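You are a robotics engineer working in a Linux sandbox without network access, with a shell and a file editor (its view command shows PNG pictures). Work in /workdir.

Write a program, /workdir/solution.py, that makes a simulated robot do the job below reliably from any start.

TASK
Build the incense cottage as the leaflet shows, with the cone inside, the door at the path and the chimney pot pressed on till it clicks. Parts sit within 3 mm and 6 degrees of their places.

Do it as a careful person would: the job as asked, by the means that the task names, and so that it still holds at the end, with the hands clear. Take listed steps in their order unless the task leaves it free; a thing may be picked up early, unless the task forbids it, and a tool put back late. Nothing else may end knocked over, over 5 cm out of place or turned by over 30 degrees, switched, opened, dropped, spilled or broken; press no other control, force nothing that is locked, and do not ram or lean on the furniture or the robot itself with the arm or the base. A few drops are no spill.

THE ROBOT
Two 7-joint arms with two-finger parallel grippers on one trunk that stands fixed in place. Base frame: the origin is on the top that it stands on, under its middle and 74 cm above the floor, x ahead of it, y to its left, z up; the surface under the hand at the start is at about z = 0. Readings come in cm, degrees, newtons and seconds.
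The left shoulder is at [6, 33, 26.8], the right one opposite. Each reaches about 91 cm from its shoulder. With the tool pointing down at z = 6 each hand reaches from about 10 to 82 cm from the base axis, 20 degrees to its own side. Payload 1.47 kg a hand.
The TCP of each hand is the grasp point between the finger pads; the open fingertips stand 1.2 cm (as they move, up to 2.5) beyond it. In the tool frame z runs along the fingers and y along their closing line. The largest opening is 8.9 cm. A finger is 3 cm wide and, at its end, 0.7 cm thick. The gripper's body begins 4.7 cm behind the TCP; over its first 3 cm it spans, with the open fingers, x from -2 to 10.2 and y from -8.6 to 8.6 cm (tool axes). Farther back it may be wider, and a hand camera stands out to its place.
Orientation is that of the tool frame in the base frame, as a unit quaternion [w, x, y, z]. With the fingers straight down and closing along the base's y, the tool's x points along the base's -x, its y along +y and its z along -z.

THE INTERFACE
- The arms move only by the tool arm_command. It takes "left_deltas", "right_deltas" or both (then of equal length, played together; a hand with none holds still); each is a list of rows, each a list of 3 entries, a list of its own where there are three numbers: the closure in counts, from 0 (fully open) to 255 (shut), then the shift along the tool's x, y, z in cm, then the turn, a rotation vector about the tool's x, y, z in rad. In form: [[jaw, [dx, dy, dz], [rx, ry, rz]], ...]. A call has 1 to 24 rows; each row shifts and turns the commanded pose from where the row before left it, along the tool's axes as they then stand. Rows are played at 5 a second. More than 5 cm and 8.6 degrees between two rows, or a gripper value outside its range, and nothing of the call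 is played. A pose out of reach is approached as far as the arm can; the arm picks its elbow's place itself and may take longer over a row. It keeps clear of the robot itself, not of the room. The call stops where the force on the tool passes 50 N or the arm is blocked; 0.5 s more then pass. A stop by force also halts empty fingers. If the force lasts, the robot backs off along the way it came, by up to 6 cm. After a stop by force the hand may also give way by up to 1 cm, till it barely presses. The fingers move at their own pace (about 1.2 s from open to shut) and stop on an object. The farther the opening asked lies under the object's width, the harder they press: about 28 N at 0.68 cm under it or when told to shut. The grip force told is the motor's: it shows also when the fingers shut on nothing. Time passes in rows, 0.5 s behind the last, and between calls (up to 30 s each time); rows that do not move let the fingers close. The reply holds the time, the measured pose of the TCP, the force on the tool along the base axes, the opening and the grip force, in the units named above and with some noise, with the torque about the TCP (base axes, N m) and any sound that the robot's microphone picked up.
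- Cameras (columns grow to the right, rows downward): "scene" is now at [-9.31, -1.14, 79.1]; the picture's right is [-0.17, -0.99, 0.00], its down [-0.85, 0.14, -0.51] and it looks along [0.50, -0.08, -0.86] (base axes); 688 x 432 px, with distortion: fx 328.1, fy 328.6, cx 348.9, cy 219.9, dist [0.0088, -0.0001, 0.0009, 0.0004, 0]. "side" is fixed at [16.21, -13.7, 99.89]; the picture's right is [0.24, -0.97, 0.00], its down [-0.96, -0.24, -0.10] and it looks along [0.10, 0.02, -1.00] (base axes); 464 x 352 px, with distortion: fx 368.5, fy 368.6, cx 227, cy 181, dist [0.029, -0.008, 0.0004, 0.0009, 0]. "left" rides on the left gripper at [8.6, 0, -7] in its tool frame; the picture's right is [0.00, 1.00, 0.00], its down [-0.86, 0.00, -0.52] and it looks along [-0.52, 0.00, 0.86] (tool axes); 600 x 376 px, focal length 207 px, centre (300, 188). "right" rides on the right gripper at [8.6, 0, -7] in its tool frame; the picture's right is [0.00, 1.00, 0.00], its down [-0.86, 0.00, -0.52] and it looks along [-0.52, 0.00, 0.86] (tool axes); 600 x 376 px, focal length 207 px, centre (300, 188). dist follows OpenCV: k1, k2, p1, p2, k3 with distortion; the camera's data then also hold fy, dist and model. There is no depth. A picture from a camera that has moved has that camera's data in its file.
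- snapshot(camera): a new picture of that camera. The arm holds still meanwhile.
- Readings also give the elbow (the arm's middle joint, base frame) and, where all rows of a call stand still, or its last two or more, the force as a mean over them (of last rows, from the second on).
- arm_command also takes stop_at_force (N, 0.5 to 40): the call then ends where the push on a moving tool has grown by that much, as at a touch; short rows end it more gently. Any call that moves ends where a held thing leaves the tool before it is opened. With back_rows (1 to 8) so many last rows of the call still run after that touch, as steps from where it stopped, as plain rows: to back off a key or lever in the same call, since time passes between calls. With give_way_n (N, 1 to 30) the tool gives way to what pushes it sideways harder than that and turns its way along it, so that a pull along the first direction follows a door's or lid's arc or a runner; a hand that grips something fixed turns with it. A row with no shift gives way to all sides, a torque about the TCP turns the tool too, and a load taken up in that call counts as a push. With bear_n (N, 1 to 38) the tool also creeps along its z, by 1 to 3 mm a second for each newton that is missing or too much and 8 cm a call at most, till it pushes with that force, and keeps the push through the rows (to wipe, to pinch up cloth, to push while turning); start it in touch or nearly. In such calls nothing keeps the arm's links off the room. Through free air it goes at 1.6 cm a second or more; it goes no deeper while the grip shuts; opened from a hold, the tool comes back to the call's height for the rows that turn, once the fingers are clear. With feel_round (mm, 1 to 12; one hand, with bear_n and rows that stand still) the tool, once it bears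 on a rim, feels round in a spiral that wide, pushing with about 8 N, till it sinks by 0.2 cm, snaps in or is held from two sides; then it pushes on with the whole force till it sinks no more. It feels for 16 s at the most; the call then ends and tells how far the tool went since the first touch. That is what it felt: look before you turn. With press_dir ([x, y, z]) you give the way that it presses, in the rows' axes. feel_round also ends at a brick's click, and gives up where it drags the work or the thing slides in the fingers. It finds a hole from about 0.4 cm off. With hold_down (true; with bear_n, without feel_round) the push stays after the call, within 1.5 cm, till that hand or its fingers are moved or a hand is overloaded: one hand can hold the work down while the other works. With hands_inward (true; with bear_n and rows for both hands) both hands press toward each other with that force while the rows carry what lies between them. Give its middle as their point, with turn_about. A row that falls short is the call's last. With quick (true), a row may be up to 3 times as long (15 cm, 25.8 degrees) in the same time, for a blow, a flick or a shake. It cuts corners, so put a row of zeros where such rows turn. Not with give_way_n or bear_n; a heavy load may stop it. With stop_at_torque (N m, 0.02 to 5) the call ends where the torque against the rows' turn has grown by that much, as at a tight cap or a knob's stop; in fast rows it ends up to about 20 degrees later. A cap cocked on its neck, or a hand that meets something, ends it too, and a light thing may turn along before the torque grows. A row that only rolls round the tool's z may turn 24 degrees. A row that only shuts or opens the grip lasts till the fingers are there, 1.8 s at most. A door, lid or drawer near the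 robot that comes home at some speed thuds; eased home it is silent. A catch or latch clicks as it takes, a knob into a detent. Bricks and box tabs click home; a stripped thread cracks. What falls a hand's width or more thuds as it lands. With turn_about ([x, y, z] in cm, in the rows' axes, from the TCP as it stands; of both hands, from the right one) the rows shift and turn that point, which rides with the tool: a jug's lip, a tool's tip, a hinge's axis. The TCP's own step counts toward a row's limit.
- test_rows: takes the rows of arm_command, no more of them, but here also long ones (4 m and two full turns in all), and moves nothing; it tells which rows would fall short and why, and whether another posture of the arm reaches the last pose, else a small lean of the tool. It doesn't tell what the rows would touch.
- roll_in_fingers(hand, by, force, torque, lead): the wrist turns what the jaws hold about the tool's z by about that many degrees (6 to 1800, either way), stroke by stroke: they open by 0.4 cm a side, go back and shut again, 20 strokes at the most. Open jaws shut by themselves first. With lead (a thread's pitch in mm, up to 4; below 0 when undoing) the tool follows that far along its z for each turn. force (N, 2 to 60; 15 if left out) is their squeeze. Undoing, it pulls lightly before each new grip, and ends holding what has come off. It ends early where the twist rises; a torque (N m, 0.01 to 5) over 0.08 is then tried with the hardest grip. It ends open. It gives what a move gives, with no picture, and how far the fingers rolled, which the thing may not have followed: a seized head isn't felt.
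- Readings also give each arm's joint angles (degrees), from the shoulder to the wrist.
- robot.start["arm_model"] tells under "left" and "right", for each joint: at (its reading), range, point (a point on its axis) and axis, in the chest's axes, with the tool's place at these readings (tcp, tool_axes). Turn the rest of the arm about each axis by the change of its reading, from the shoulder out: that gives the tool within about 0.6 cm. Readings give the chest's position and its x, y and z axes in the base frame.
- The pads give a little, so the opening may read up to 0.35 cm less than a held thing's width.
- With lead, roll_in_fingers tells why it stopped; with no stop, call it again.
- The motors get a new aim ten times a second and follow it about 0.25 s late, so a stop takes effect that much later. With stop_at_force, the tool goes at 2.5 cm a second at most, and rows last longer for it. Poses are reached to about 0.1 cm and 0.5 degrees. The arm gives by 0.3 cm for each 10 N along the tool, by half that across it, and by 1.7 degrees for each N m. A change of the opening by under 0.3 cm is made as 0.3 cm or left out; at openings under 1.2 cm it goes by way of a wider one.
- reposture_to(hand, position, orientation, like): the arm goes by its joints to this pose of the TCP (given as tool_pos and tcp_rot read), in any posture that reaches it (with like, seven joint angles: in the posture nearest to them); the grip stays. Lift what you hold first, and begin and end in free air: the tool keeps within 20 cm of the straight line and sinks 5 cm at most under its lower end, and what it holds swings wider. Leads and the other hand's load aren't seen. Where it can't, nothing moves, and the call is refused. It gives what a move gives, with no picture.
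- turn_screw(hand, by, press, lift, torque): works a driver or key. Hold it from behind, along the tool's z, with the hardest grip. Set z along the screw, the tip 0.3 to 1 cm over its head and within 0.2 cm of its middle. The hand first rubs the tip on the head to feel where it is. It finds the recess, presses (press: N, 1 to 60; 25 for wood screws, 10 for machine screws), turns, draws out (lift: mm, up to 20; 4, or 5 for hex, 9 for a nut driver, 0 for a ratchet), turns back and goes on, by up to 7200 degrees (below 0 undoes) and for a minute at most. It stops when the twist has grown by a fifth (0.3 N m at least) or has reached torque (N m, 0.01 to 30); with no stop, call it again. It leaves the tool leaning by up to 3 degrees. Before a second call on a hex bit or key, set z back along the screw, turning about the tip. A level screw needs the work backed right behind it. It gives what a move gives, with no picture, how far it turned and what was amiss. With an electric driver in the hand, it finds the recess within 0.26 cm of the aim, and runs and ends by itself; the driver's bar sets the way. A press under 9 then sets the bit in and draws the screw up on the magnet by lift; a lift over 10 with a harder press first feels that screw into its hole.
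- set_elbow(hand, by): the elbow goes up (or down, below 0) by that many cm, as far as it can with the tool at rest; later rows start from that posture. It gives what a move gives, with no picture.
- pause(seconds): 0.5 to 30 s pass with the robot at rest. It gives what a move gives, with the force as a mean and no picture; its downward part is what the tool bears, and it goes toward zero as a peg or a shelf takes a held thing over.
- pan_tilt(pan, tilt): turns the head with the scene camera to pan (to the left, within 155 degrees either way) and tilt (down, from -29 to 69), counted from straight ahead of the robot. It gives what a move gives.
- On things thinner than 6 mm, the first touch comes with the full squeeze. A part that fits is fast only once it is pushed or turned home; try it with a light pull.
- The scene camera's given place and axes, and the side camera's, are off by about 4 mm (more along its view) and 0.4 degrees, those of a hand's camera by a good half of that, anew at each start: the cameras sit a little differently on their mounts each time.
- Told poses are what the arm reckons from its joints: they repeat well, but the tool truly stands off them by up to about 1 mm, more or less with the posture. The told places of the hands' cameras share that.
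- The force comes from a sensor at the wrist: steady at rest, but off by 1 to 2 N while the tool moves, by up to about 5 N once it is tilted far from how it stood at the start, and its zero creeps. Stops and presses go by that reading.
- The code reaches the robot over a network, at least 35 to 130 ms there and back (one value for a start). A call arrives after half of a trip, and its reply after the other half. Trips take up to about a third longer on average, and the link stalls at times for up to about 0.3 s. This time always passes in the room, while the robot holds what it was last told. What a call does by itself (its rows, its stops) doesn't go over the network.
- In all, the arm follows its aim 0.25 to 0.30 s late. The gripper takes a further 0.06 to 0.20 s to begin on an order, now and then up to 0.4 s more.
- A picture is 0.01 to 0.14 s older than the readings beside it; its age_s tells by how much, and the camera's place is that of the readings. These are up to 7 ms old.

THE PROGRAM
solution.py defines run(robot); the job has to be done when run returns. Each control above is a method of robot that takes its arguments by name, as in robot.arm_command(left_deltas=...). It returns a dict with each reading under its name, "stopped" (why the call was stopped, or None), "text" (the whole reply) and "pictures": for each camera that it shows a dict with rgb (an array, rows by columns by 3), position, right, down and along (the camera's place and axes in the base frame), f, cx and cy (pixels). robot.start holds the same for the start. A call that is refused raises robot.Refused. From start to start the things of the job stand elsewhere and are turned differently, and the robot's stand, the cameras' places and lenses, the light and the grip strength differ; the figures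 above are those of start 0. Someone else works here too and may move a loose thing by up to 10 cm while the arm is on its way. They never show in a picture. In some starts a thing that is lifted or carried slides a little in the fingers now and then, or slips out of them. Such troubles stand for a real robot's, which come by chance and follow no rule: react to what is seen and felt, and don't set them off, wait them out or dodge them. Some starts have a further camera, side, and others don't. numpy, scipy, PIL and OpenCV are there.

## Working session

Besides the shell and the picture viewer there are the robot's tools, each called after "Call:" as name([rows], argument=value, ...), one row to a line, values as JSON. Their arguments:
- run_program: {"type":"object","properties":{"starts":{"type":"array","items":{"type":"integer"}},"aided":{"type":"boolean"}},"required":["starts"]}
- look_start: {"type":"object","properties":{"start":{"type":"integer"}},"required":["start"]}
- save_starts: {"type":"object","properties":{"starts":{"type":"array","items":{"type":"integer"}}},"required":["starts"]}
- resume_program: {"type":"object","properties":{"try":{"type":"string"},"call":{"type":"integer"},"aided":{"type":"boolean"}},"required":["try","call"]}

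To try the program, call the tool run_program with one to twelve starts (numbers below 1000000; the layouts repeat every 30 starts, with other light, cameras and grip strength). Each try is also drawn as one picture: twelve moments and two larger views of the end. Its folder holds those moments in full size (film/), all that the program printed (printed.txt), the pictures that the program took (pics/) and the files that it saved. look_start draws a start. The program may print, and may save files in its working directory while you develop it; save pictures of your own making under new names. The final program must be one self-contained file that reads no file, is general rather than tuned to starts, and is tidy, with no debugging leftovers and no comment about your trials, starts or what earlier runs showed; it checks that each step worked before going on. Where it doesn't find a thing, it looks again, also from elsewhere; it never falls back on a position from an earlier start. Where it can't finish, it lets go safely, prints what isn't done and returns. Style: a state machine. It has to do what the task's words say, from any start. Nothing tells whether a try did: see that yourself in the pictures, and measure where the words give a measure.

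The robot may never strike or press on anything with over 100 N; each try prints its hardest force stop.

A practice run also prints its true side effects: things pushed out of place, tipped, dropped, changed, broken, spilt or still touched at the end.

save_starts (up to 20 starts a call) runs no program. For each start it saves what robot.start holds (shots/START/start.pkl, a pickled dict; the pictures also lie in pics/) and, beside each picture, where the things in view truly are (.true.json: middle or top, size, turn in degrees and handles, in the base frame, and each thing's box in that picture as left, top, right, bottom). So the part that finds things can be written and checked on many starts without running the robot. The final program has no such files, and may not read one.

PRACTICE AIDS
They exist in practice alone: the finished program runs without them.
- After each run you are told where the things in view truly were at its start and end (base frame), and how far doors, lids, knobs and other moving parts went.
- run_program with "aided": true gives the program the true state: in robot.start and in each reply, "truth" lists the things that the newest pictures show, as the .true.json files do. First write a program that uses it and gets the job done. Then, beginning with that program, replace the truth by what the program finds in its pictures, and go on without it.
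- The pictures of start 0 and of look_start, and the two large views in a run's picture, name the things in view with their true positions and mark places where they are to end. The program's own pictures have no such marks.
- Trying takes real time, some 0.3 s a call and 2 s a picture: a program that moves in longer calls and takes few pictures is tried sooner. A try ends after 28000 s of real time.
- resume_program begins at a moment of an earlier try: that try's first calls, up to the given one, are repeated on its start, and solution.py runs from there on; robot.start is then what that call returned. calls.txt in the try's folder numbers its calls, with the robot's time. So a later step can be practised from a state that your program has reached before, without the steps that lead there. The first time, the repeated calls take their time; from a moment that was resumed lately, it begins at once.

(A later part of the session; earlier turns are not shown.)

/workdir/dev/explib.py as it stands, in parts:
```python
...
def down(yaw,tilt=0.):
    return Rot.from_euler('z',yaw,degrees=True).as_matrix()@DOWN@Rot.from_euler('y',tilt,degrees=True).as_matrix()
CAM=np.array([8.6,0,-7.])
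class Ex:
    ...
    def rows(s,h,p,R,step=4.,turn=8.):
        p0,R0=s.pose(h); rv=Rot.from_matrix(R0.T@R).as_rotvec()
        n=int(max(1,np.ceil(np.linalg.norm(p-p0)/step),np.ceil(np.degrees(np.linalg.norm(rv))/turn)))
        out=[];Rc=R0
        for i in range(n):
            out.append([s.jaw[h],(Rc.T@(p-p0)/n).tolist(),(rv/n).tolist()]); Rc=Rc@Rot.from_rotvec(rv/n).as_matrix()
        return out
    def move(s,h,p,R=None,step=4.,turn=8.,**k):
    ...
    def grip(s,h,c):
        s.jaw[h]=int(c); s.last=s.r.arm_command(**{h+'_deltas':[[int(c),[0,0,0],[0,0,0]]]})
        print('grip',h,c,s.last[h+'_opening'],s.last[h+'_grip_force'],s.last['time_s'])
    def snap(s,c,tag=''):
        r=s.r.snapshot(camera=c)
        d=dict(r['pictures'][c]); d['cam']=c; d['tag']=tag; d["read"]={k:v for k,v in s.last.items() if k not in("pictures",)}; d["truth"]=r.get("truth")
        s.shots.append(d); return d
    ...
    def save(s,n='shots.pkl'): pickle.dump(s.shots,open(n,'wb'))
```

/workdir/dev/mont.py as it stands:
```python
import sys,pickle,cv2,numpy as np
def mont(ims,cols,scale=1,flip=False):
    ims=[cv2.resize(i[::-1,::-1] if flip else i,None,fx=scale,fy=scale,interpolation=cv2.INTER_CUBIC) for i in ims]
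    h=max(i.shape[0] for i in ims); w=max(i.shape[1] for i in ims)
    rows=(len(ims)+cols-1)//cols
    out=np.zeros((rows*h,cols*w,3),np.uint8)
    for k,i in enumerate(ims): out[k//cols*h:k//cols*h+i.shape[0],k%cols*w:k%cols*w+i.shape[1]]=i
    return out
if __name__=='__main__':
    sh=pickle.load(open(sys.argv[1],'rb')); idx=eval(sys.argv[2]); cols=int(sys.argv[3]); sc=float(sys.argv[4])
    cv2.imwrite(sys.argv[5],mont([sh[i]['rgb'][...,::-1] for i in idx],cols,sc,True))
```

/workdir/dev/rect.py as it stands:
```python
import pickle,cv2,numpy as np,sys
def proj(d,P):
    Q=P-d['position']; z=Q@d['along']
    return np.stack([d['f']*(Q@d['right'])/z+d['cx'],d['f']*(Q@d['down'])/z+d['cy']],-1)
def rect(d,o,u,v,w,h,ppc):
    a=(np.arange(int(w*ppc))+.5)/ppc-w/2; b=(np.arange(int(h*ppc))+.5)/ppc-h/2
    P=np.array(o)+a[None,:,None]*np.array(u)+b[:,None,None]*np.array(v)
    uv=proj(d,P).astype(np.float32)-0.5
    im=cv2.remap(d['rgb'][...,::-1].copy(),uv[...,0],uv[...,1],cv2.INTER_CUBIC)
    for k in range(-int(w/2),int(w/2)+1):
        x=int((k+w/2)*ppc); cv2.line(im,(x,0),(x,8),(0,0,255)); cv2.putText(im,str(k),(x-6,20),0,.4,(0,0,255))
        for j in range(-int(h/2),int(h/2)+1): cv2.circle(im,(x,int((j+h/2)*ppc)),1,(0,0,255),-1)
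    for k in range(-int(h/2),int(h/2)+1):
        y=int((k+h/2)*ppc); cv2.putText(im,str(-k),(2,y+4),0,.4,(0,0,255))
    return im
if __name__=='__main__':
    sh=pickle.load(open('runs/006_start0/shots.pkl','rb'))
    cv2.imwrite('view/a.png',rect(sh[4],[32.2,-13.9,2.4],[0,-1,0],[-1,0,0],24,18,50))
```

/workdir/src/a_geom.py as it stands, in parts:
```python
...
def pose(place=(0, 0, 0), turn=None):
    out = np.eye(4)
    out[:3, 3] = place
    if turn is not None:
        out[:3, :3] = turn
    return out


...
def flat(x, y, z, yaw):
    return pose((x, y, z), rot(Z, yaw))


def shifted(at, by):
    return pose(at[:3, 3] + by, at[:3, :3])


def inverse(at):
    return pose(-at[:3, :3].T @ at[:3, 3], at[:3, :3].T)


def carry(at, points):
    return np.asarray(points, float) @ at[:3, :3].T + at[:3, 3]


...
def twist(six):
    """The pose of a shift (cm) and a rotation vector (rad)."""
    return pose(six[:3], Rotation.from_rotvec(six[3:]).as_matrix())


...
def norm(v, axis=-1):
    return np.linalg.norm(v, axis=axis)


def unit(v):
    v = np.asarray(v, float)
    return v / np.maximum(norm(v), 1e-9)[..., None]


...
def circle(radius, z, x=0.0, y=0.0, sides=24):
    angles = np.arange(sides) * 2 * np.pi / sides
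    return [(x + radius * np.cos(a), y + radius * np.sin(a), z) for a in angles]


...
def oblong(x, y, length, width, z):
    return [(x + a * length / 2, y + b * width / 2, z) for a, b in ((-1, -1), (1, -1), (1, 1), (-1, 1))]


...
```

```bash
cd /workdir && cat > dev/t_cal.py <<'E'
import sys,pickle
exec(open('/workdir/src/a_geom.py').read())
from scipy.optimize import least_squares
class V:
    def __init__(s,d):
        s.d=d; s.im=cv2.GaussianBlur(d['rgb'].astype(np.float32),(0,0),0.6)
        R=np.stack([d['right'],d['down'],d['along']],1); u,_,vt=np.linalg.svd(R)
        s.cam=pose(d['position'],u@vt); s.f=d['f']; s.c=np.array([d['cx'],d['cy']])-0.5
        g=d['rgb'].max(2); dark=(cv2.medianBlur(g,5)<62).astype(np.uint8); dark[:200]=0
        dark=cv2.morphologyEx(dark,cv2.MORPH_OPEN,np.ones((7,7))); dark[345:]=1
        n,l=cv2.connectedComponents(dark); s.busy=cv2.dilate((l==l[-1,0]).astype(np.uint8),np.ones((11,11)))
    def proj(s,P,cam):
        Q=carry(inverse(cam),P); return Q[...,:2]/np.maximum(Q[...,2:],0.5)*s.f+s.c
    def samp(s,uv):
        uv=uv.astype(np.float32); return cv2.remap(s.im,uv[...,0],uv[...,1],cv2.INTER_CUBIC,borderMode=cv2.BORDER_REPLICATE)
    def edge(s,uv,n,L):
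        o=np.arange(-L-1,L+1.01,.5); t=n[:,::-1]*[1,-1]
        pr=sum(s.samp(uv[:,None]+o[None,:,None]*n[:,None]+k*t[:,None]) for k in(-1,0,1))/3
        g=norm(pr[:,2:]-pr[:,:-2]); o=o[1:-1]
        pk=(g[:,1:-1]>=g[:,2:])&(g[:,1:-1]>g[:,:-2])
        sc=np.where(pk,g[:,1:-1],0)*np.exp(-.5*(o[1:-1]/L)**2); k=sc.argmax(1)+1; i=np.arange(len(k))
        a,b,c=g[i,k-1],g[i,k],g[i,k+1]
        off=o[k]+.25*(a-c)/np.minimum(a-2*b+c,-1e-6)
        return off,sc.max(1)
    def free(s,uv):
        h,w=s.busy.shape; ok=(uv[:,0]>3)&(uv[:,0]<w-4)&(uv[:,1]>3)&(uv[:,1]<h-4)
        i=np.clip(uv.round().astype(int),0,[w-1,h-1]); return ok&(s.busy[i[:,1],i[:,0]]==0)
def lines(rings,step=.25):
    P=[];T=[]
    for r in rings:
        r=np.array(r,float)
        for a,b in zip(r,np.roll(r,-1,0)):
            n=max(1,int(round(norm(b-a)/step)))
            for k in range(n): P.append(a+(b-a)*(k+.5)/n);T.append(unit(b-a))
    return np.array(P),np.array(T)
def ring_pts(r,ns):
    r=np.array(r,float);P=[];T=[]
    for a,b,n in zip(r,np.roll(r,-1,0),itertools.cycle(ns)):
        for k in range(n): P.append(a+(b-a)*(k+1)/(n+1));T.append(unit(b-a))
    return P,T
g0=dict(hx=-3.2,hy=1.4,r=1.48,dy=3.55,l=5.7,w=1.02,dx=4.75,le=4.15,we=1.03,tx=6.8,ty=3.9,tl=2.35,tw=1.02,sx=7.6,sy=-2.5,sl=1.55,sw=1.03,
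  p1x=-3.2,p1y=-3.7,p2x=-2.9,p2y=-4.95,p3x=-3.3,p3y=-6.25,pl=2.05,pw=.9,ch=.8,L=21.,W=15.)
names=list(g0)
def basepts(g):
    z=2.4;P=[];T=[]
    a,b,c=g['L']/2,g['W']/2,g['ch']
    R=[([(-a+c,-b,z),(a-c,-b,z),(a,-b+c,z),(a,b-c,z),(a-c,b,z),(-a+c,b,z),(-a,b-c,z),(-a,-b+c,z)],(30,2,22,2)),
     (circle(g['r'],z,g['hx'],g['hy']),(1,))]
    for s in(-1,1):
        R+=[(oblong(g['hx'],g['hy']+s*g['dy'],g['l'],g['w'],z),(16,2)),(oblong(g['hx']+s*g['dx'],g['hy'],g['we'],g['le'],z),(2,12))]
    R+=[(oblong(g['tx'],g['ty'],g['tl'],g['tw'],z),(6,2)),(oblong(g['sx'],g['sy'],g['sl'],g['sw'],z),(4,2))]
    R+=[(oblong(g[f'p{i}x'],g[f'p{i}y'],g['pl'],g['pw'],z+.02),(5,2)) for i in(1,2,3)]
    for r,ns in R:
        p,t=ring_pts(r,ns);P+=p;T+=t
    return np.array(P),np.array(T)
def calib(vs,b0,geom=False,per=0,verbose=True):
    n=len(vs); x=np.r_[np.zeros(6),b0,0,[g0[k] for k in names],np.zeros(3*n)]
    sig=np.r_[[.3]*3,[.006]*3,5,5,10,.1,[.3 if geom else 1e-5]*len(names),[per+1e-6]*3*n]; xp=x.copy()
    def un(x):
        g=dict(zip(names,x[10:])); P,T=basepts(g); at=flat(x[6],x[7],x[9],x[8])
        o=x[10+len(names):].reshape(-1,3)
        return carry(at,P),T@at[:3,:3].T,[shifted(v.cam@twist(x[:6]),o[i]) for i,v in enumerate(vs)]
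    for L in(8,5,3,2,1.5):
        P,T,cams=un(x);M=[]
        for v,c in zip(vs,cams):
            uv=v.proj(P,c); t=unit(v.proj(P+.01*T,c)-uv); nn=t[:,::-1]*[1,-1]
            off,sc=v.edge(uv,nn,L); ok=v.free(uv)&(sc>8)
            M.append((ok,(uv+off[:,None]*nn)[ok],nn[ok]))
        def res(x):
            P,T,cams=un(x)
            return np.concatenate([((v.proj(P[ok],c)-q)*nn).sum(1) for v,c,(ok,q,nn) in zip(vs,cams,M)])
        for it in range(4):
            r=res(x); J=np.stack([(res(x+np.eye(len(x))[k]*1e-4)-r)/1e-4 for k in range(len(x))],1)
            w=1/(1+(r/(L/4))**2)**2/.5**2
            x=x-np.linalg.solve(J.T*w@J+np.diag(1/sig**2),J.T*w@r+(x-xp)/sig**2)
    r=res(x)
    if verbose:
        print('mount',x[:3].round(3),np.degrees(x[3:6]).round(3),'base',x[6:10].round(3),'mad',np.median(abs(r)).round(3))
        if geom: print({k:round(v,3) for k,v in zip(names,x[10:].tolist())})
        if per: print(x[10+len(names):].reshape(-1,3).round(3))
    return x,un(x)[2]
if __name__=='__main__':
    sh=pickle.load(open('runs/006_start0/shots.pkl','rb'))
    vs=[V(d) for d in sh[:7]]
    calib(vs,[32.2,-13.9,-90]); x,_=calib(vs,[32.2,-13.9,-90],True); x,_=calib(vs,[32.2,-13.9,-90],True,.05)
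    calib([V(sh[i]) for i in (25,27)],[32.2,-13.9,-90])
E
python3 dev/t_cal.py
```

```text
mount [-0.236 -0.068 -0.001] [ 0.049 -0.242  0.107] base [ 32.06  -13.805 -90.364  -0.126] mad 0.152
mount [-0.248 -0.051  0.003] [ 0.086 -0.222  0.107] base [ 32.06  -13.811 -90.371  -0.113] mad 0.112
{'hx': -3.194, 'hy': 1.397, 'r': 1.473, 'dy': 3.547, 'l': 5.701, 'w': 1.023, 'dx': 4.744, 'le': 4.102, 'we': 1.006, 'tx': 6.805, 'ty': 3.997, 'tl': 2.283, 'tw': 1.012, 'sx': 7.598, 'sy': -2.498, 'sl': 1.507, 'sw': 1.009, 'p1x': -3.213, 'p1y': -3.68, 'p2x': -2.911, 'p2y': -4.986, 'p3x': -3.3, 'p3y': -6.294, 'pl': 2.02, 'pw': 0.913, 'ch': 0.798, 'L': 20.989, 'W': 14.977}
mount [-0.268 -0.009 -0.06 ] [ 0.076 -0.169  0.088] base [ 3.2073e+01 -1.3804e+01 -9.0333e+01 -3.4000e-02] mad 0.094
{'hx': -3.19, 'hy': 1.397, 'r': 1.473, 'dy': 3.547, 'l': 5.698, 'w': 1.023, 'dx': 4.745, 'le': 4.101, 'we': 1.006, 'tx': 6.809, 'ty': 3.995, 'tl': 2.283, 'tw': 1.011, 'sx': 7.608, 'sy': -2.497, 'sl': 1.529, 'sw': 1.01, 'p1x': -3.204, 'p1y': -3.68, 'p2x': -2.902, 'p2y': -4.985, 'p3x': -3.294, 'p3y': -6.292, 'pl': 2.014, 'pw': 0.913, 'ch': 0.798, 'L': 20.983, 'W': 14.972}
[[-0.016 -0.001  0.036]
 [ 0.017 -0.007 -0.004]
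 [ 0.013 -0.004 -0.01 ]
 [ 0.004 -0.032  0.002]
 [-0.022  0.008 -0.006]
 [ 0.002  0.017 -0.001]
 [ 0.003  0.018 -0.009]]
mount [-0.104 -0.313 -0.088] [ 0.343 -0.043  0.079] base [ 3.2167e+01 -1.3915e+01 -9.0516e+01  1.1000e-02] mad 0.173
```

```bash
cd /workdir && cat dev/explib.py > solution.py; cat >> solution.py <<'E'
def run(robot):
    e=Ex(robot)
    def raw(h,rows,**k):
        r=robot.arm_command(**{h+'_deltas':rows},**k); e.last=r
        print('raw',rows[0][1],len(rows),r[h+'_tool_pos'],r[h+'_tcp_rot'],r[h+'_ft_force'],r['stopped'],r['time_s'])
    e.move('right',[35,-50,33],down(0))
    e.move('left',[30,-5,20],down(72))
    z=[0,[0,0,0],[0,0,0]]
    for i in range(3): raw('left',[z])
    for i in range(2):
        e.last=robot.pause(seconds=0.5); print('pause',e.last['left_tool_pos'],e.last['left_tcp_rot'])
    for d in (.03,.03,.03,-.03,-.03,-.03,.1,-.1): raw('left',[[0,[d,0,0],[0,0,0]]])
    for i in range(3): e.move('left',[30,-5,20],down(72))
    for i in range(3): e.move('left',[33,-8,16],down(72))
    t=robot.test_rows(right_deltas=[[0,[10,30,10],[0,0,0]],[0,[5,-10,15],[0,0,0]],[0,[0,0,0],[0,0,1.5]]]); print(t)
    t=robot.test_rows(left_deltas=[[0,[1,3,1],[0,0,0]]]); print(t)
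    for c in (50,100,150,180,210,230,255,170): e.grip('left',c)
    # right camera watches the left hand
    def watch(t,d,yaw,pitch,tag):
        R=down(yaw,31.06-pitch); al=R@np.array([-0.5159,0,0.8566])
        e.move('right',np.array(t)-d*al-R@CAM,R); e.last=robot.pause(seconds=0.5); e.snap('right',tag)
    e.move('left',[44.6,9.7,16],down(72)); e.snap('left','hover')
    e.move('left',[44.6,9.7,8.4],down(72),step=1.5); e.snap('left','at')
    e.grip('left',255); e.snap('left','held')
    e.move('left',[44.6,9.7,18],down(72),step=1.5); e.snap('left','held')
    e.move('left',[36,-8,22],down(0)); e.snap('left','held')
    watch([36,-8,20],28,90,70,'wall')
    watch([36,-8,17],17,90,80,'wall')
    e.move('left',[36,-8,22],down(60)); e.snap('right','wall')
    e.move('left',[36,-8,22],down(90)); e.snap('right','wall')
    watch([36,-8,24],28,90,70,'wall')
    e.move('left',[44.6,9.7,18],down(72))
    e.move('left',[44.6,9.7,9.6],down(72),step=1.5)
    r=e.move('left',[44.6,9.7,8.2],down(72),step=.2,stop_at_force=4); print(r['text'][:300])
    e.grip('left',170)
    e.move('left',[44.6,9.7,18],down(72),step=2)
    e.grip('left',110)
    e.move('left',[48.2,-7.3,18],down(5)); e.snap('left','hover')
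    e.move('left',[48.2,-7.3,7.0],down(5),step=1.5); e.snap('left','at')
    e.grip('left',255); e.snap('left','held')
    e.move('left',[48.2,-7.3,18],down(5),step=1.5)
    e.move('left',[36,-8,26],down(5)); e.snap('left','held')
    watch([36,-8,20],20,90,90,'roof')
    e.move('left',[36,-8,26],down(90)); e.snap('right','roof')
    e.move('left',[36,-8,26],down(90,50)); e.snap('right','roof')
    e.save()
E
```

```text
(no output)
```

Call:
run_program(starts=[0])

```text
start 0: the program ran to its end; ended at 84 s after 76 calls; force stops 0; side effects: cottage roof is still touched; picture: runs/007_start0/film.png
truly, at the start (base frame, cm): cottage base middle [32.2, -13.9, 1.2], turned -90.0 degrees; door wall middle [39.6, 11.2, 4.9], turned -108.0 degrees; two-window wall middle [44.6, 9.7, 4.9], turned -108.0 degrees; end wall middle [34.3, -31.5, 4.9], turned -88.0 degrees; end wall middle [39.5, -31.3, 4.9], turned -88.0 degrees; tall fir middle [49.5, 8.1, 6.0], turned -108.0 degrees; short fir middle [29.1, -31.6, 4.5], turned -88.0 degrees; burner cup middle [21.7, 6.9, 1.1], turned 156.0 degrees; incense cone middle [19.3, -9.2, 1.7], turned -142.0 degrees; cottage roof middle [48.2, -7.3, 3.6], turned -85.0 degrees; chimney pot middle [47.3, -24.5, 1.3], turned 158.0 degrees; cottage leaflet middle [64.9, -11.6, 13.3], turned -90.0 degrees; mould divider middle [40.4, -53.5, 4.7], turned -90.0 degrees; mould divider middle [35.8, -53.5, 4.7], turned -90.0 degrees; panel rack middle [34.3, -31.5, 1.0], turned -88.0 degrees; mould divider middle [31.2, -53.5, 4.7], turned -90.0 degrees
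truly, at the end (base frame, cm): cottage base middle [32.2, -13.9, 1.2], turned -90.0 degrees; door wall middle [39.6, 11.2, 4.9], turned -108.0 degrees; two-window wall middle [44.7, 9.7, 4.9], turned -108.0 degrees; end wall middle [34.3, -31.5, 4.9], turned -88.0 degrees; end wall middle [39.5, -31.3, 4.9], turned -88.0 degrees; tall fir middle [49.6, 8.1, 6.0], turned -108.0 degrees; short fir middle [29.1, -31.6, 4.5], turned -88.0 degrees; burner cup middle [21.7, 6.9, 1.1], turned 156.0 degrees; incense cone middle [19.3, -9.2, 1.7], turned -142.0 degrees; cottage roof middle [36.1, -10.8, 23.9], turned 0.0 degrees; chimney pot middle [47.3, -24.5, 1.3], turned 158.0 degrees; panel rack middle [34.3, -31.5, 1.0], turned -88.0 degrees; wall rack middle [44.6, 9.7, 1.0], turned -108.0 degrees; cottage leaflet middle [64.9, -11.6, 13.3], turned -90.0 degrees; jar lid middle [33.5, 24.0, 1.7], turned -90.0 degrees; mould divider middle [35.8, -53.5, 4.7], turned -90.0 degrees
-8. 22.] err [-1.03 -0.39 -0.06] [-0.81 -2.27 -3.65] None J [33.1, 6.3, 23.4, 111.9, -4.5, 60.4, -35.2] F [-17.2, 3.9, 1.4] t 52.5 []
move right [ 36.   -23.22  33.54] err [-0.99  0.44 -0.06] [-0.71 -1.92 -0.16] None J [-17.7, -38.2, 5.8, 139.1, 41.2, 88.1, 71.5] F [0.3, 0.7, -0.1] t 54.2 []
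move left [44.6  9.7 18. ] err [-0.03  0.02 -0.05] [-0.21 -0.29 -0.14] None J [18.9, -0.6, 12.2, 126.0, 0.2, 54.3, -77.1] F [0.3, 0.0, -0.7] t 57.5 []
move left [44.6  9.7  9.6] err [-0.07 -0.01 -0.02] [-0.07  0.09  0.02] None J [19.0, 8.0, 12.2, 131.3, -2.3, 40.9, -75.1] F [0.3, 0.0, -1.0] t 59.4 []
move left [44.6  9.7  8.2] err [-0.01 -0.03  0.79] [-0.07  0.09  0.02] stopped in row 5 (left hand): the force on the tool changed by as much as was asked; the commanded pose now lies on the row's line, as far along as the tool got J [19.1, 8.9, 12.1, 131.4, -2.8, 40.1, -74.8] F [-0.2, 0.1, 0.2] t 61.1 []
time_s: 61.1
left_tool_pos: [44.59, 9.67, 8.99]
left_tcp_rot: [-0.001, -0.588, 0.809, 0.0]
left_ft_force: [-0.2, 0.1, 0.2]
left_wrist_torque: [0.02, 0.03, 0.01]
left_opening: 0.9
left_grip_force: 28.2
left_joint angles: [19.1, 8.9, 12.1, 131.4, -2.8, 40.1, -74.8]
left_elbow: [14.71, 28.79, 55.0]
rig
grip left 170 2.96 0.0 62.3
move left [44.6  9.7 18. ] err [ 0.02 -0.01  0.01] [-0.07  0.09  0.18] None J [18.5, -0.3, 12.6, 125.5, 0.2, 54.8, -77.0] F [0.5, 0.0, 0.0] t 64.1 []
grip left 110 5.03 0.0 65.6
move left [48.2 -7.3 18. ] err [-0.02 -0.02 -0.03] [0.11 0.   0.04] None J [25.2, 25.7, 22.6, 92.9, -10.8, 63.6, -124.4] F [-0.1, 0.2, -0.2] t 68.0 []
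move left [48.2 -7.3  7. ] err [0.05 0.01 0.01] [-0.01  0.23  0.16] None J [25.9, 34.2, 20.7, 99.1, -14.9, 49.5, -121.7] F [0.3, -0.2, -0.2] t 70.5 []
grip left 255 2.61 27.7 72.3
move left [48.2 -7.3 18. ] err [-0.09  0.02 -0.04] [-0.1  -0.23  0.04] None J [24.2, 25.5, 23.8, 93.4, -11.3, 63.3, -123.9] F [0.2, 0.3, -4.4] t 74.7 []
move left [36. -8. 26.] err [-0.04  0.06  0.01] [ 0.01 -0.23 -0.41] None J [25.9, 6.9, 29.5, 104.4, -3.8, 69.6, -118.8] F [0.5, -0.3, -4.3] t 76.3 []
move right [ 36.   -17.57  23.76] err [-0.03 -0.    0.02] [-0.08 -0.13 -0.26] None J [-12.2, -25.1, 3.8, 153.2, 61.6, 78.1, 52.4] F [0.6, 0.9, 1.2] t 77.7 []
move left [36. -8. 26.] err [-0.04 -0.03  0.07] [ 0.08  0.4  -0.08] None J [30.2, 7.1, 25.0, 103.7, -2.9, 70.2, -34.1] F [-0.2, 0.0, -4.5] t 81.8 []
move left [36. -8. 26.] err [ 0.06  0.02 -0.11] [ 0.5  -0.08  0.22] None J [31.5, -10.8, 13.1, 136.5, 71.3, 36.8, -98.5] F [0.7, 2.8, -2.5] t 84.0 []
```

```bash
cd /workdir && d=$(ls -d runs/*_start0 | tail -1); cut -c1-900 $d/printed.txt | sed 's/ J \[[^]]*\]//' | head -48; python3 dev/mont.py $d/shots.pkl "[0,2,4,5,6,7,8,9,12,13,14,15]" 3 1 view/a.png
```

```text
move right [ 35. -50.  33.] err [-0.09 -0.05  0.04] [0.11 0.   0.  ] None F [0.6, 0.2, -0.2] t 1.6 []
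move left [30. -5. 20.] err [-0.03 -0.05 -0.03] [0.25 0.04 0.02] None F [0.1, -0.1, 0.0] t 4.0 []
raw [0, 0, 0] 1 [30.02, -5.03, 19.97] [0.0, -0.587, 0.809, 0.001] [0.1, 0.0, -0.3] None 4.9
raw [0, 0, 0] 1 [30.02, -5.04, 19.97] [0.0, -0.587, 0.809, 0.001] [0.1, -0.1, 0.0] None 5.7
raw [0, 0, 0] 1 [30.02, -5.04, 19.97] [0.0, -0.587, 0.809, 0.001] [0.2, -0.2, -0.1] None 6.6
pause [30.02, -5.04, 19.97] [0.0, -0.587, 0.809, 0.001]
pause [30.02, -5.04, 19.97] [0.0, -0.587, 0.809, 0.001]
raw [0.03, 0, 0] 1 [30.02, -5.03, 19.97] [0.0, -0.587, 0.809, 0.001] [0.2, -0.1, -0.2] None 9.6
raw [0.03, 0, 0] 1 [30.02, -5.04, 19.97] [0.0, -0.587, 0.809, 0.001] [0.2, -0.1, -0.3] None 10.5
raw [0.03, 0, 0] 1 [30.02, -5.04, 19.97] [0.0, -0.587, 0.809, 0.001] [0.2, -0.1, -0.2] None 11.3
raw [-0.03, 0, 0] 1 [30.02, -5.03, 19.97] [0.0, -0.587, 0.809, 0.001] [0.1, -0.1, -0.1] None 12.2
raw [-0.03, 0, 0] 1 [30.02, -5.03, 19.97] [0.0, -0.587, 0.809, 0.001] [0.3, -0.2, -0.2] None 13.0
raw [-0.03, 0, 0] 1 [30.02, -5.03, 19.97] [0.0, -0.587, 0.809, 0.001] [0.2, -0.2, -0.1] None 13.9
raw [0.1, 0, 0] 1 [30.01, -5.15, 19.98] [0.0, -0.587, 0.809, 0.001] [0.1, -0.1, -0.3] None 14.8
raw [-0.1, 0, 0] 1 [30.03, -5.03, 19.98] [0.0, -0.587, 0.809, 0.001] [0.4, 0.0, -0.1] None 15.6
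move left [30. -5. 20.] err [-0.02  0.02 -0.01] [ 0.09  0.07 -0.07] None F [0.0, -0.5, -0.2] t 16.4 []
move left [30. -5. 20.] err [-0.02  0.03  0.06] [-0.46 -0.34 -0.14] None F [0.2, 0.0, -0.1] t 17.3 []
move left [30. -5. 20.] err [ 0.07  0.04 -0.08] [0.37 0.27 0.43] None F [0.2, -0.2, -0.2] t 18.1 []
move left [33. -8. 16.] err [-0.02 -0.13  0.08] [-0.03 -0.16 -0.23] None F [0.2, -0.4, -0.3] t 19.2 []
move left [33. -8. 16.] err [-0.05  0.04 -0.02] [-0.19 -0.13 -0.23] None F [0.1, -0.1, -0.2] t 20.1 []
move left [33. -8. 16.] err [ 0.07  0.01 -0.05] [0.05 0.32 0.34] None F [0.2, 0.0, -0.3] t 20.9 []
{'stopped': None, 'text': "right hand would fall short: row 2, 3 (row 2: the arm would meet the robot's body; short by 16.4 cm and 0.0 degrees; no clear posture reaches the last pose from here; it does with the tool turned by [-1.0, 15.0, 0.0] degrees about the base axes)", 'right hand would fall short': "row 2, 3 (row 2: the arm would meet the robot's body; short by 16.4 cm and 0.0 degrees; no clear posture reaches the last pose from here; it does with the tool turned by [-1.0, 15.0, 0.0] degrees about the base axes)", 'pictures': {}}
{'stopped': None, 'text': 'every row is in reach', 'every row is in reach': '', 'pictures': {}}
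grip left 50 7.22 0.1 22.4
grip left 100 5.38 0.0 23.6
grip left 150 3.67 0.0 24.9
grip left 180 2.61 0.0 26.1
grip left 210 1.6 0.1 27.4
grip left 230 0.82 0.1 28.6
grip left 255 0.0 22.6 29.7
grip left 170 3.0 0.2 31.1
move left [44.6  9.7 16. ] err [0.06 0.11 0.08] [ 0.07 -0.09 -0.23] None F [0.1, 0.0, -0.5] t 33.1 []
move left [44.6  9.7  8.4] err [-0.06 -0.07 -0.04] [ 0.07 -0.09 -0.23] None F [0.3, -0.2, -0.2] t 35.1 []
grip left 255 0.9 27.7 36.6
move left [44.6  9.7 18. ] err [ 0.06 -0.03  0.01] [-0.07  0.09 -0.14] None F [0.3, -0.1, -0.8] t 38.8 []
move left [36. -8. 22.] err [-0.09 -0.08  0.07] [0.   0.11 0.11] None F [0.2, 0.0, -0.9] t 41.4 []
move right [ 36.   -23.22  29.54] err [ 0.02  0.05 -0.07] [-0.05  0.02  0.18] None F [0.6, 0.6, 0.1] t 44.7 []
move right [ 36.   -13.81  21.84] err [ 0.    0.   -0.01] [-0.05 -0.09  0.4 ] None F [0.3, 0.7, 0.2] t 47.4 []
move left [36. -8. 22.] err [ 0.03  0.04 -0.01] [ 0.    0.   -0.41] None F [0.3, -0.1, -1.1] t 50.9 []
move left [36. -8. 22.] err [-1.03 -0.39 -0.06] [-0.81 -2.27 -3.65] None F [-17.2, 3.9, 1.4] t 52.5 []
move right [ 36.   -23.22  33.54] err [-0.99  0.44 -0.06] [-0.71 -1.92 -0.16] None F [0.3, 0.7, -0.1] t 54.2 []
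move left [44.6  9.7 18. ] err [-0.03  0.02 -0.05] [-0.21 -0.29 -0.14] None F [0.3, 0.0, -0.7] t 57.5 []
move left [44.6  9.7  9.6] err [-0.07 -0.01 -0.02] [-0.07  0.09  0.02] None F [0.3, 0.0, -1.0] t 59.4 []
move left [44.6  9.7  8.2] err [-0.01 -0.03  0.79] [-0.07  0.09  0.02] stopped in row 5 (left hand): the force on the tool changed by as much as was asked; the commanded pose now lies on the row's line, as far along as the tool got F [-0.2, 0.1, 0.2] t 61.1 []
time_s: 61.1
left_tool_pos: [44.59, 9.67, 8.99]
left_tcp_rot: [-0.001, -0.588, 0.809, 0.0]
left_ft_force: [-0.2, 0.1, 0.2]
```

View /workdir/view/a.png

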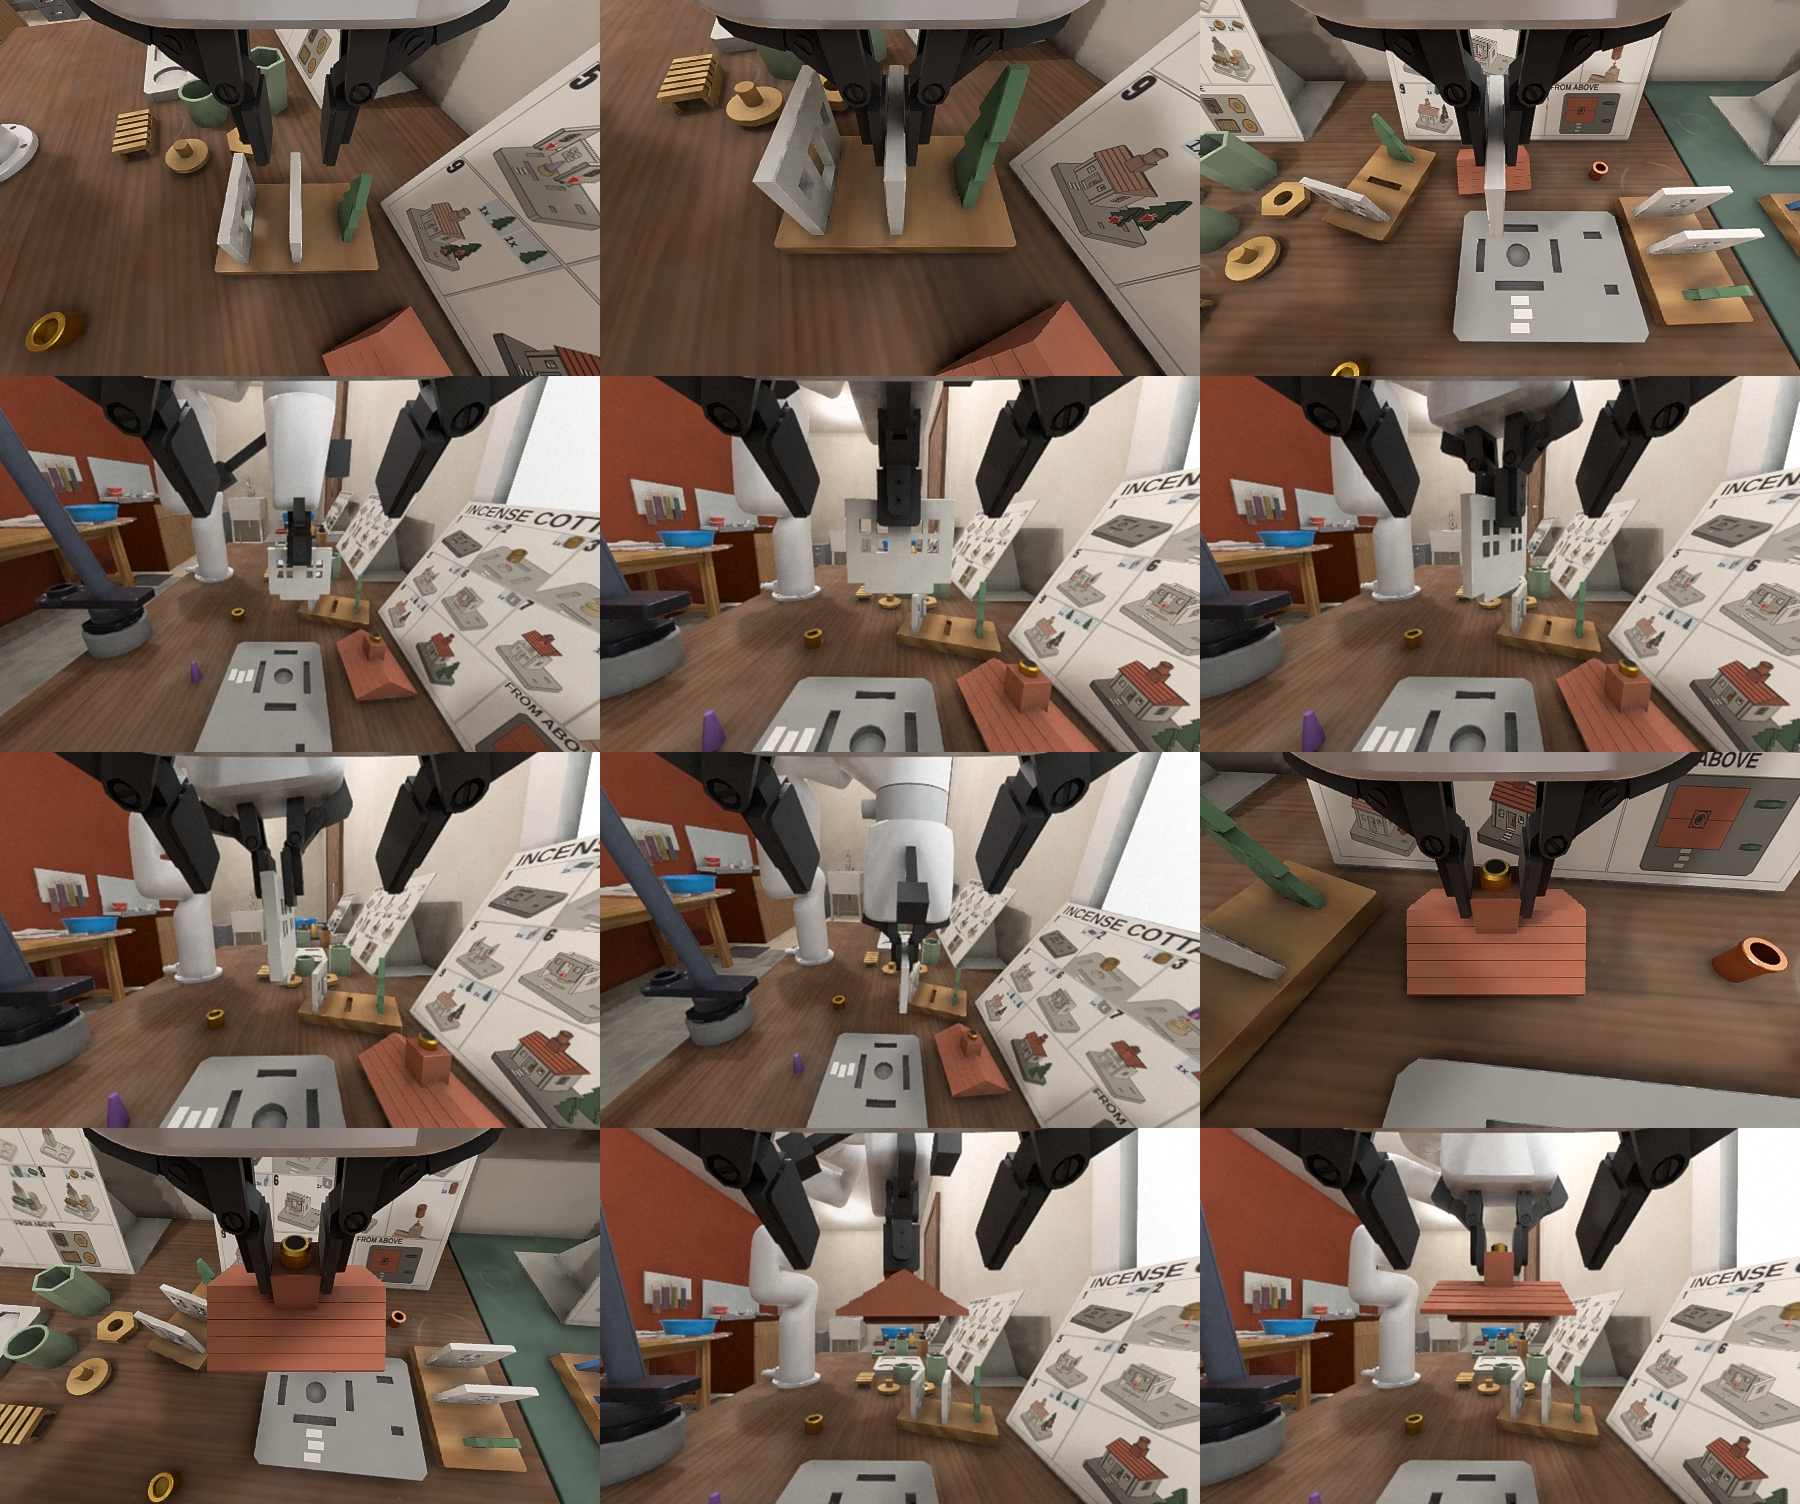

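```bash
cd /workdir && python3 - <<'E'
import sys; sys.path.insert(0,'dev')
from t_cal import *
from rect import rect
sh=pickle.load(open('runs/007_start0/shots.pkl','rb'))
m=twist(np.r_[-0.104,-0.313,-0.088,np.radians([0.343,-0.043,0.079])])
def fix(d):
    c=V(d).cam@m; return dict(d,position=c[:3,3],right=c[:3,0],down=c[:3,1],along=c[:3,2])
a=rect(fix(sh[6]),[36,-8.45,18],[1,0,0],[0,0,-1],12,12,60)
b=rect(fix(sh[14]),[36,-12.2,22],[1,0,0],[0,0,-1],12,12,60)
c=rect(fix(sh[15]),[36,-11.0,22],[1,0,0],[0,0,-1],12,12,60)
d=rect(fix(sh[8]),[35,-11.0,18],[1,0,0],[0,0,-1],12,12,60)
cv2.imwrite('view/a.png',np.vstack([np.hstack([a,d]),np.hstack([b,c])]))
E
cat dev/explib.py > solution.py; cat >> solution.py <<'E'
def run(robot):
    e=Ex(robot); rng=np.random.default_rng(0)
    p,R=e.pose('left')
    def go(p1,R1,n,tag='',**k):
        nonlocal p,R
        rv=Rot.from_matrix(R.T@R1).as_rotvec(); rows=[];Rc=R
        for i in range(n):
            rows.append([0,(Rc.T@(p1-p)/n).tolist(),(rv/n).tolist()]); Rc=Rc@Rot.from_rotvec(rv/n).as_matrix()
        r=robot.arm_command(left_deltas=rows,**k); p,R=p1,R1
        o=''
        for j in range(2):
            e.last=r; a,A=e.pose('left')
            o+=' | %s %s'%(np.round(a-p,2),np.round(np.degrees(Rot.from_matrix(A@R.T).as_rotvec()),1))
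            if j==0: r=robot.pause(seconds=.5)
        print(tag,n,o)
    c=np.array([32,-10,20.])
    go(c,down(72),12)
    for L,n in[(8,2),(3,1),(1,1),(1,4),(.4,1),(.2,1),(.12,1),(.06,1)]:
        for i in range(4):
            d=rng.normal(size=3); d*=L/np.linalg.norm(d)
            if np.linalg.norm(p+d-c)>6: d=-d
            go(p+d,R,n,L)
    for a in (5,2,1,.6,.3,.3,.3):
        go(p,R@Rot.from_euler('z',a,degrees=True).as_matrix(),1,'rot%s'%a)
    for i in range(4):
        go(p+[0,0,(-1)**i*1.],R,3,'force',stop_at_force=5)
E
```

```text
(no output)
```

Call:
run_program(starts=[0])

```text
start 0: the program ran to its end; ended at 93 s after 88 calls; force stops 0; side effects: none; picture: runs/008_start0/film.png
truly, at the start (base frame, cm): cottage base middle [32.2, -13.9, 1.2], turned -90.0 degrees; door wall middle [39.6, 11.2, 4.9], turned -108.0 degrees; two-window wall middle [44.6, 9.7, 4.9], turned -108.0 degrees; end wall middle [34.3, -31.5, 4.9], turned -88.0 degrees; end wall middle [39.5, -31.3, 4.9], turned -88.0 degrees; tall fir middle [49.5, 8.1, 6.0], turned -108.0 degrees; short fir middle [29.1, -31.6, 4.5], turned -88.0 degrees; burner cup middle [21.7, 6.9, 1.1], turned 156.0 degrees; incense cone middle [19.3, -9.2, 1.7], turned -142.0 degrees; cottage roof middle [48.2, -7.3, 3.6], turned -85.0 degrees; chimney pot middle [47.3, -24.5, 1.3], turned 158.0 degrees; cottage leaflet middle [64.9, -11.6, 13.3], turned -90.0 degrees; mould divider middle [40.4, -53.5, 4.7], turned -90.0 degrees; mould divider middle [35.8, -53.5, 4.7], turned -90.0 degrees; panel rack middle [34.3, -31.5, 1.0], turned -88.0 degrees; mould divider middle [31.2, -53.5, 4.7], turned -90.0 degrees
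truly, at the end (base frame, cm): cottage base middle [32.2, -13.9, 1.2], turned -90.0 degrees; door wall middle [39.6, 11.2, 4.9], turned -108.0 degrees; two-window wall middle [44.6, 9.7, 4.9], turned -108.0 degrees; end wall middle [34.3, -31.5, 4.9], turned -88.0 degrees; end wall middle [39.5, -31.3, 4.9], turned -88.0 degrees; tall fir middle [49.5, 8.1, 6.0], turned -108.0 degrees; short fir middle [29.1, -31.6, 4.5], turned -88.0 degrees; burner cup middle [21.7, 6.9, 1.1], turned 156.0 degrees; incense cone middle [19.3, -9.2, 1.7], turned -142.0 degrees; cottage roof middle [48.2, -7.3, 3.6], turned -85.0 degrees; chimney pot middle [47.3, -24.5, 1.3], turned 158.0 degrees; panel rack middle [34.3, -31.5, 1.0], turned -88.0 degrees; mould divider middle [40.4, -53.5, 4.7], turned -90.0 degrees; mould divider middle [35.8, -53.5, 4.7], turned -90.0 degrees; wall rack middle [44.6, 9.7, 1.0], turned -108.0 degrees; cottage leaflet middle [64.9, -11.6, 13.3], turned -90.0 degrees
0.1 -0.1  0.2]
1 4  | [-0.   -0.06  0.08] [ 0.1 -0.1  0.2] | [-0.   -0.06  0.07] [0.1 0.1 0.2]
1 4  | [-0.01 -0.08  0.03] [0.1 0.1 0.2] | [-0.02 -0.1   0.03] [0.1 0.1 0.2]
1 4  | [-0.04 -0.04  0.04] [ 0.1 -0.1  0.2] | [-0.03 -0.06  0.04] [0.1 0.1 0.2]
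0.4 1  | [-0.09  0.    0.09] [0.  0.  0.2] | [-0.03 -0.06  0.05] [0.1 0.1 0.2]
0.4 1  | [-0.01 -0.09  0.06] [ 0.1 -0.1  0.2] | [ 0.02 -0.09  0.06] [0.1 0.1 0.2]
0.4 1  | [-0.03 -0.01  0.02] [0.1 0.1 0.2] | [-0.01 -0.02  0.04] [0.1 0.1 0.2]
0.4 1  | [-0.01 -0.12  0.03] [ 0.1 -0.1  0.2] | [-0.01 -0.1   0.02] [ 0.1 -0.1  0.2]
0.2 1  | [-0.01 -0.07  0.06] [0.1 0.1 0.2] | [-0.   -0.07  0.07] [0.1 0.1 0.2]
0.2 1  | [-0.01 -0.03  0.02] [ 0.1 -0.1  0.2] | [-0.01 -0.04  0.02] [0.1 0.1 0.2]
0.2 1  | [-0.04 -0.07  0.08] [ 0.1 -0.1  0.2] | [-0.06 -0.08  0.07] [0.1 0.1 0.2]
0.2 1  | [-0.08 -0.06 -0.01] [0.1 0.1 0.2] | [-0.06 -0.05  0.01] [0.1 0.1 0.2]
0.12 1  | [-0.   -0.04  0.02] [0.1 0.1 0.2] | [-0.01 -0.06  0.05] [0.1 0.1 0.2]
0.12 1  | [-0.03 -0.07  0.08] [0.  0.  0.2] | [-0.04 -0.09  0.06] [0.1 0.1 0.2]
0.12 1  | [-0.01 -0.08  0.04] [0.1 0.1 0.2] | [-0.01 -0.09  0.05] [0.1 0.1 0.2]
0.12 1  | [-0.08 -0.04  0.04] [0.1 0.1 0.2] | [-0.06 -0.04  0.06] [0.1 0.1 0.2]
0.06 1  | [-0.01 -0.07  0.03] [0.1 0.1 0.2] | [-0.01 -0.07  0.03] [0.1 0.1 0.2]
0.06 1  | [-0.04 -0.05 -0.01] [0.1 0.1 0.2] | [-0.05 -0.05 -0.01] [0.1 0.1 0.2]
0.06 1  | [-0.03 -0.1   0.01] [0.1 0.1 0.2] | [-0.03 -0.1   0.01] [0.1 0.1 0.2]
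0.06 1  | [-0.01 -0.13  0.06] [ 0.1 -0.1  0.2] | [ 0.   -0.12  0.05] [0.1 0.1 0.2]
rot5 1  | [ 0.01 -0.11  0.05] [ 0.2 -0.   0.2] | [ 0.   -0.12  0.05] [ 0.2 -0.   0.2]
rot2 1  | [ 0.   -0.12  0.04] [ 0.1 -0.1 -0.1] | [ 0.   -0.12  0.04] [ 0.1 -0.1 -0.1]
rot1 1  | [ 0.   -0.12  0.04] [ 0.1 -0.1 -0.1] | [ 0.   -0.12  0.04] [ 0.1 -0.1 -0.1]
rot0.6 1  | [ 0.   -0.12  0.04] [ 0.1 -0.1 -0.1] | [ 0.   -0.12  0.04] [ 0.1 -0.1 -0.1]
rot0.3 1  | [ 0.   -0.12  0.03] [ 0.2 -0.  -0.2] | [ 0.   -0.12  0.03] [ 0.2 -0.  -0.2]
rot0.3 1  | [ 0.   -0.12  0.03] [ 0.2 -0.   0.1] | [ 0.   -0.12  0.03] [ 0.2 -0.   0.1]
rot0.3 1  | [ 0.01 -0.12  0.03] [ 0.1 -0.1 -0.1] | [ 0.01 -0.12  0.03] [ 0.1 -0.1 -0.1]
force 3  | [-0.01 -0.09 -0.01] [ 0.   0.  -0.1] | [-0.01 -0.08 -0.03] [ 0.1  0.1 -0.1]
force 3  | [-0.02 -0.07  0.03] [ 0.1  0.1 -0.1] | [-0.03 -0.06  0.05] [ 0.1 -0.1 -0.1]
force 3  | [-0.03 -0.04  0.06] [ 0.   0.  -0.1] | [-0.03 -0.03  0.02] [ 0.1  0.1 -0.1]
force 3  | [ 0.   -0.04  0.02] [ 0.1  0.1 -0.1] | [ 0.   -0.05  0.06] [ 0.1 -0.1 -0.1]
```

```bash
cd /workdir && d=$(ls -d runs/*_start0 | tail -1); head -24 $d/printed.txt
```

```text
 12  | [ 0.02 -0.05  0.02] [ 0.2 -0.  -0.2] | [-0.07  0.01  0.04] [ 0.   0.  -0.4]
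8 2  | [ 0.   -0.07  0.11] [ 0.   0.  -0.3] | [-0.03 -0.03  0.06] [ 0.   0.  -0.4]
8 2  | [-0.05 -0.01  0.06] [ 0.1  0.1 -0.4] | [-0.03 -0.03  0.07] [0.1 0.1 0. ]
8 2  | [ 0.07 -0.03  0.02] [ 0.2 -0.   0.2] | [-0.01 -0.03  0.07] [ 0.1 -0.1  0.2]
8 2  | [-0.   -0.01  0.06] [0.1 0.1 0. ] | [-0.   -0.04  0.06] [0.1 0.1 0.2]
3 1  | [-0.01 -0.02  0.06] [0.1 0.1 0. ] | [0.01 0.01 0.05] [0.1 0.1 0.2]
3 1  | [-0.1  -0.09  0.02] [0.1 0.1 0. ] | [-0.05 -0.06  0.  ] [0.1 0.1 0.2]
3 1  | [0.08 0.03 0.11] [0.1 0.1 0.2] | [ 0.02 -0.02  0.05] [0.1 0.1 0.2]
3 1  | [0.06 0.07 0.12] [-0.1 -0.1  0.2] | [0.03 0.04 0.08] [0.1 0.1 0.2]
1 1  | [-0.05 -0.    0.04] [ 0.1 -0.1  0.2] | [-0.03 -0.01  0.05] [0.1 0.1 0.2]
1 1  | [-0.01 -0.04  0.05] [0.1 0.1 0.2] | [-0.01 -0.03  0.05] [0.1 0.1 0.2]
1 1  | [0.02 0.   0.03] [ 0.1 -0.1  0.2] | [0.02 0.   0.02] [0.1 0.1 0.2]
1 1  | [ 0.06 -0.02  0.09] [0.  0.  0.2] | [ 0.03 -0.02  0.05] [0.1 0.1 0.2]
1 4  | [0.   0.03 0.05] [0.1 0.1 0.2] | [-0.03  0.01  0.07] [ 0.1 -0.1  0.2]
1 4  | [-0.   -0.06  0.08] [ 0.1 -0.1  0.2] | [-0.   -0.06  0.07] [0.1 0.1 0.2]
1 4  | [-0.01 -0.08  0.03] [0.1 0.1 0.2] | [-0.02 -0.1   0.03] [0.1 0.1 0.2]
1 4  | [-0.04 -0.04  0.04] [ 0.1 -0.1  0.2] | [-0.03 -0.06  0.04] [0.1 0.1 0.2]
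0.4 1  | [-0.09  0.    0.09] [0.  0.  0.2] | [-0.03 -0.06  0.05] [0.1 0.1 0.2]
0.4 1  | [-0.01 -0.09  0.06] [ 0.1 -0.1  0.2] | [ 0.02 -0.09  0.06] [0.1 0.1 0.2]
0.4 1  | [-0.03 -0.01  0.02] [0.1 0.1 0.2] | [-0.01 -0.02  0.04] [0.1 0.1 0.2]
0.4 1  | [-0.01 -0.12  0.03] [ 0.1 -0.1  0.2] | [-0.01 -0.1   0.02] [ 0.1 -0.1  0.2]
0.2 1  | [-0.01 -0.07  0.06] [0.1 0.1 0.2] | [-0.   -0.07  0.07] [0.1 0.1 0.2]
0.2 1  | [-0.01 -0.03  0.02] [ 0.1 -0.1  0.2] | [-0.01 -0.04  0.02] [0.1 0.1 0.2]
0.2 1  | [-0.04 -0.07  0.08] [ 0.1 -0.1  0.2] | [-0.06 -0.08  0.07] [0.1 0.1 0.2]
```

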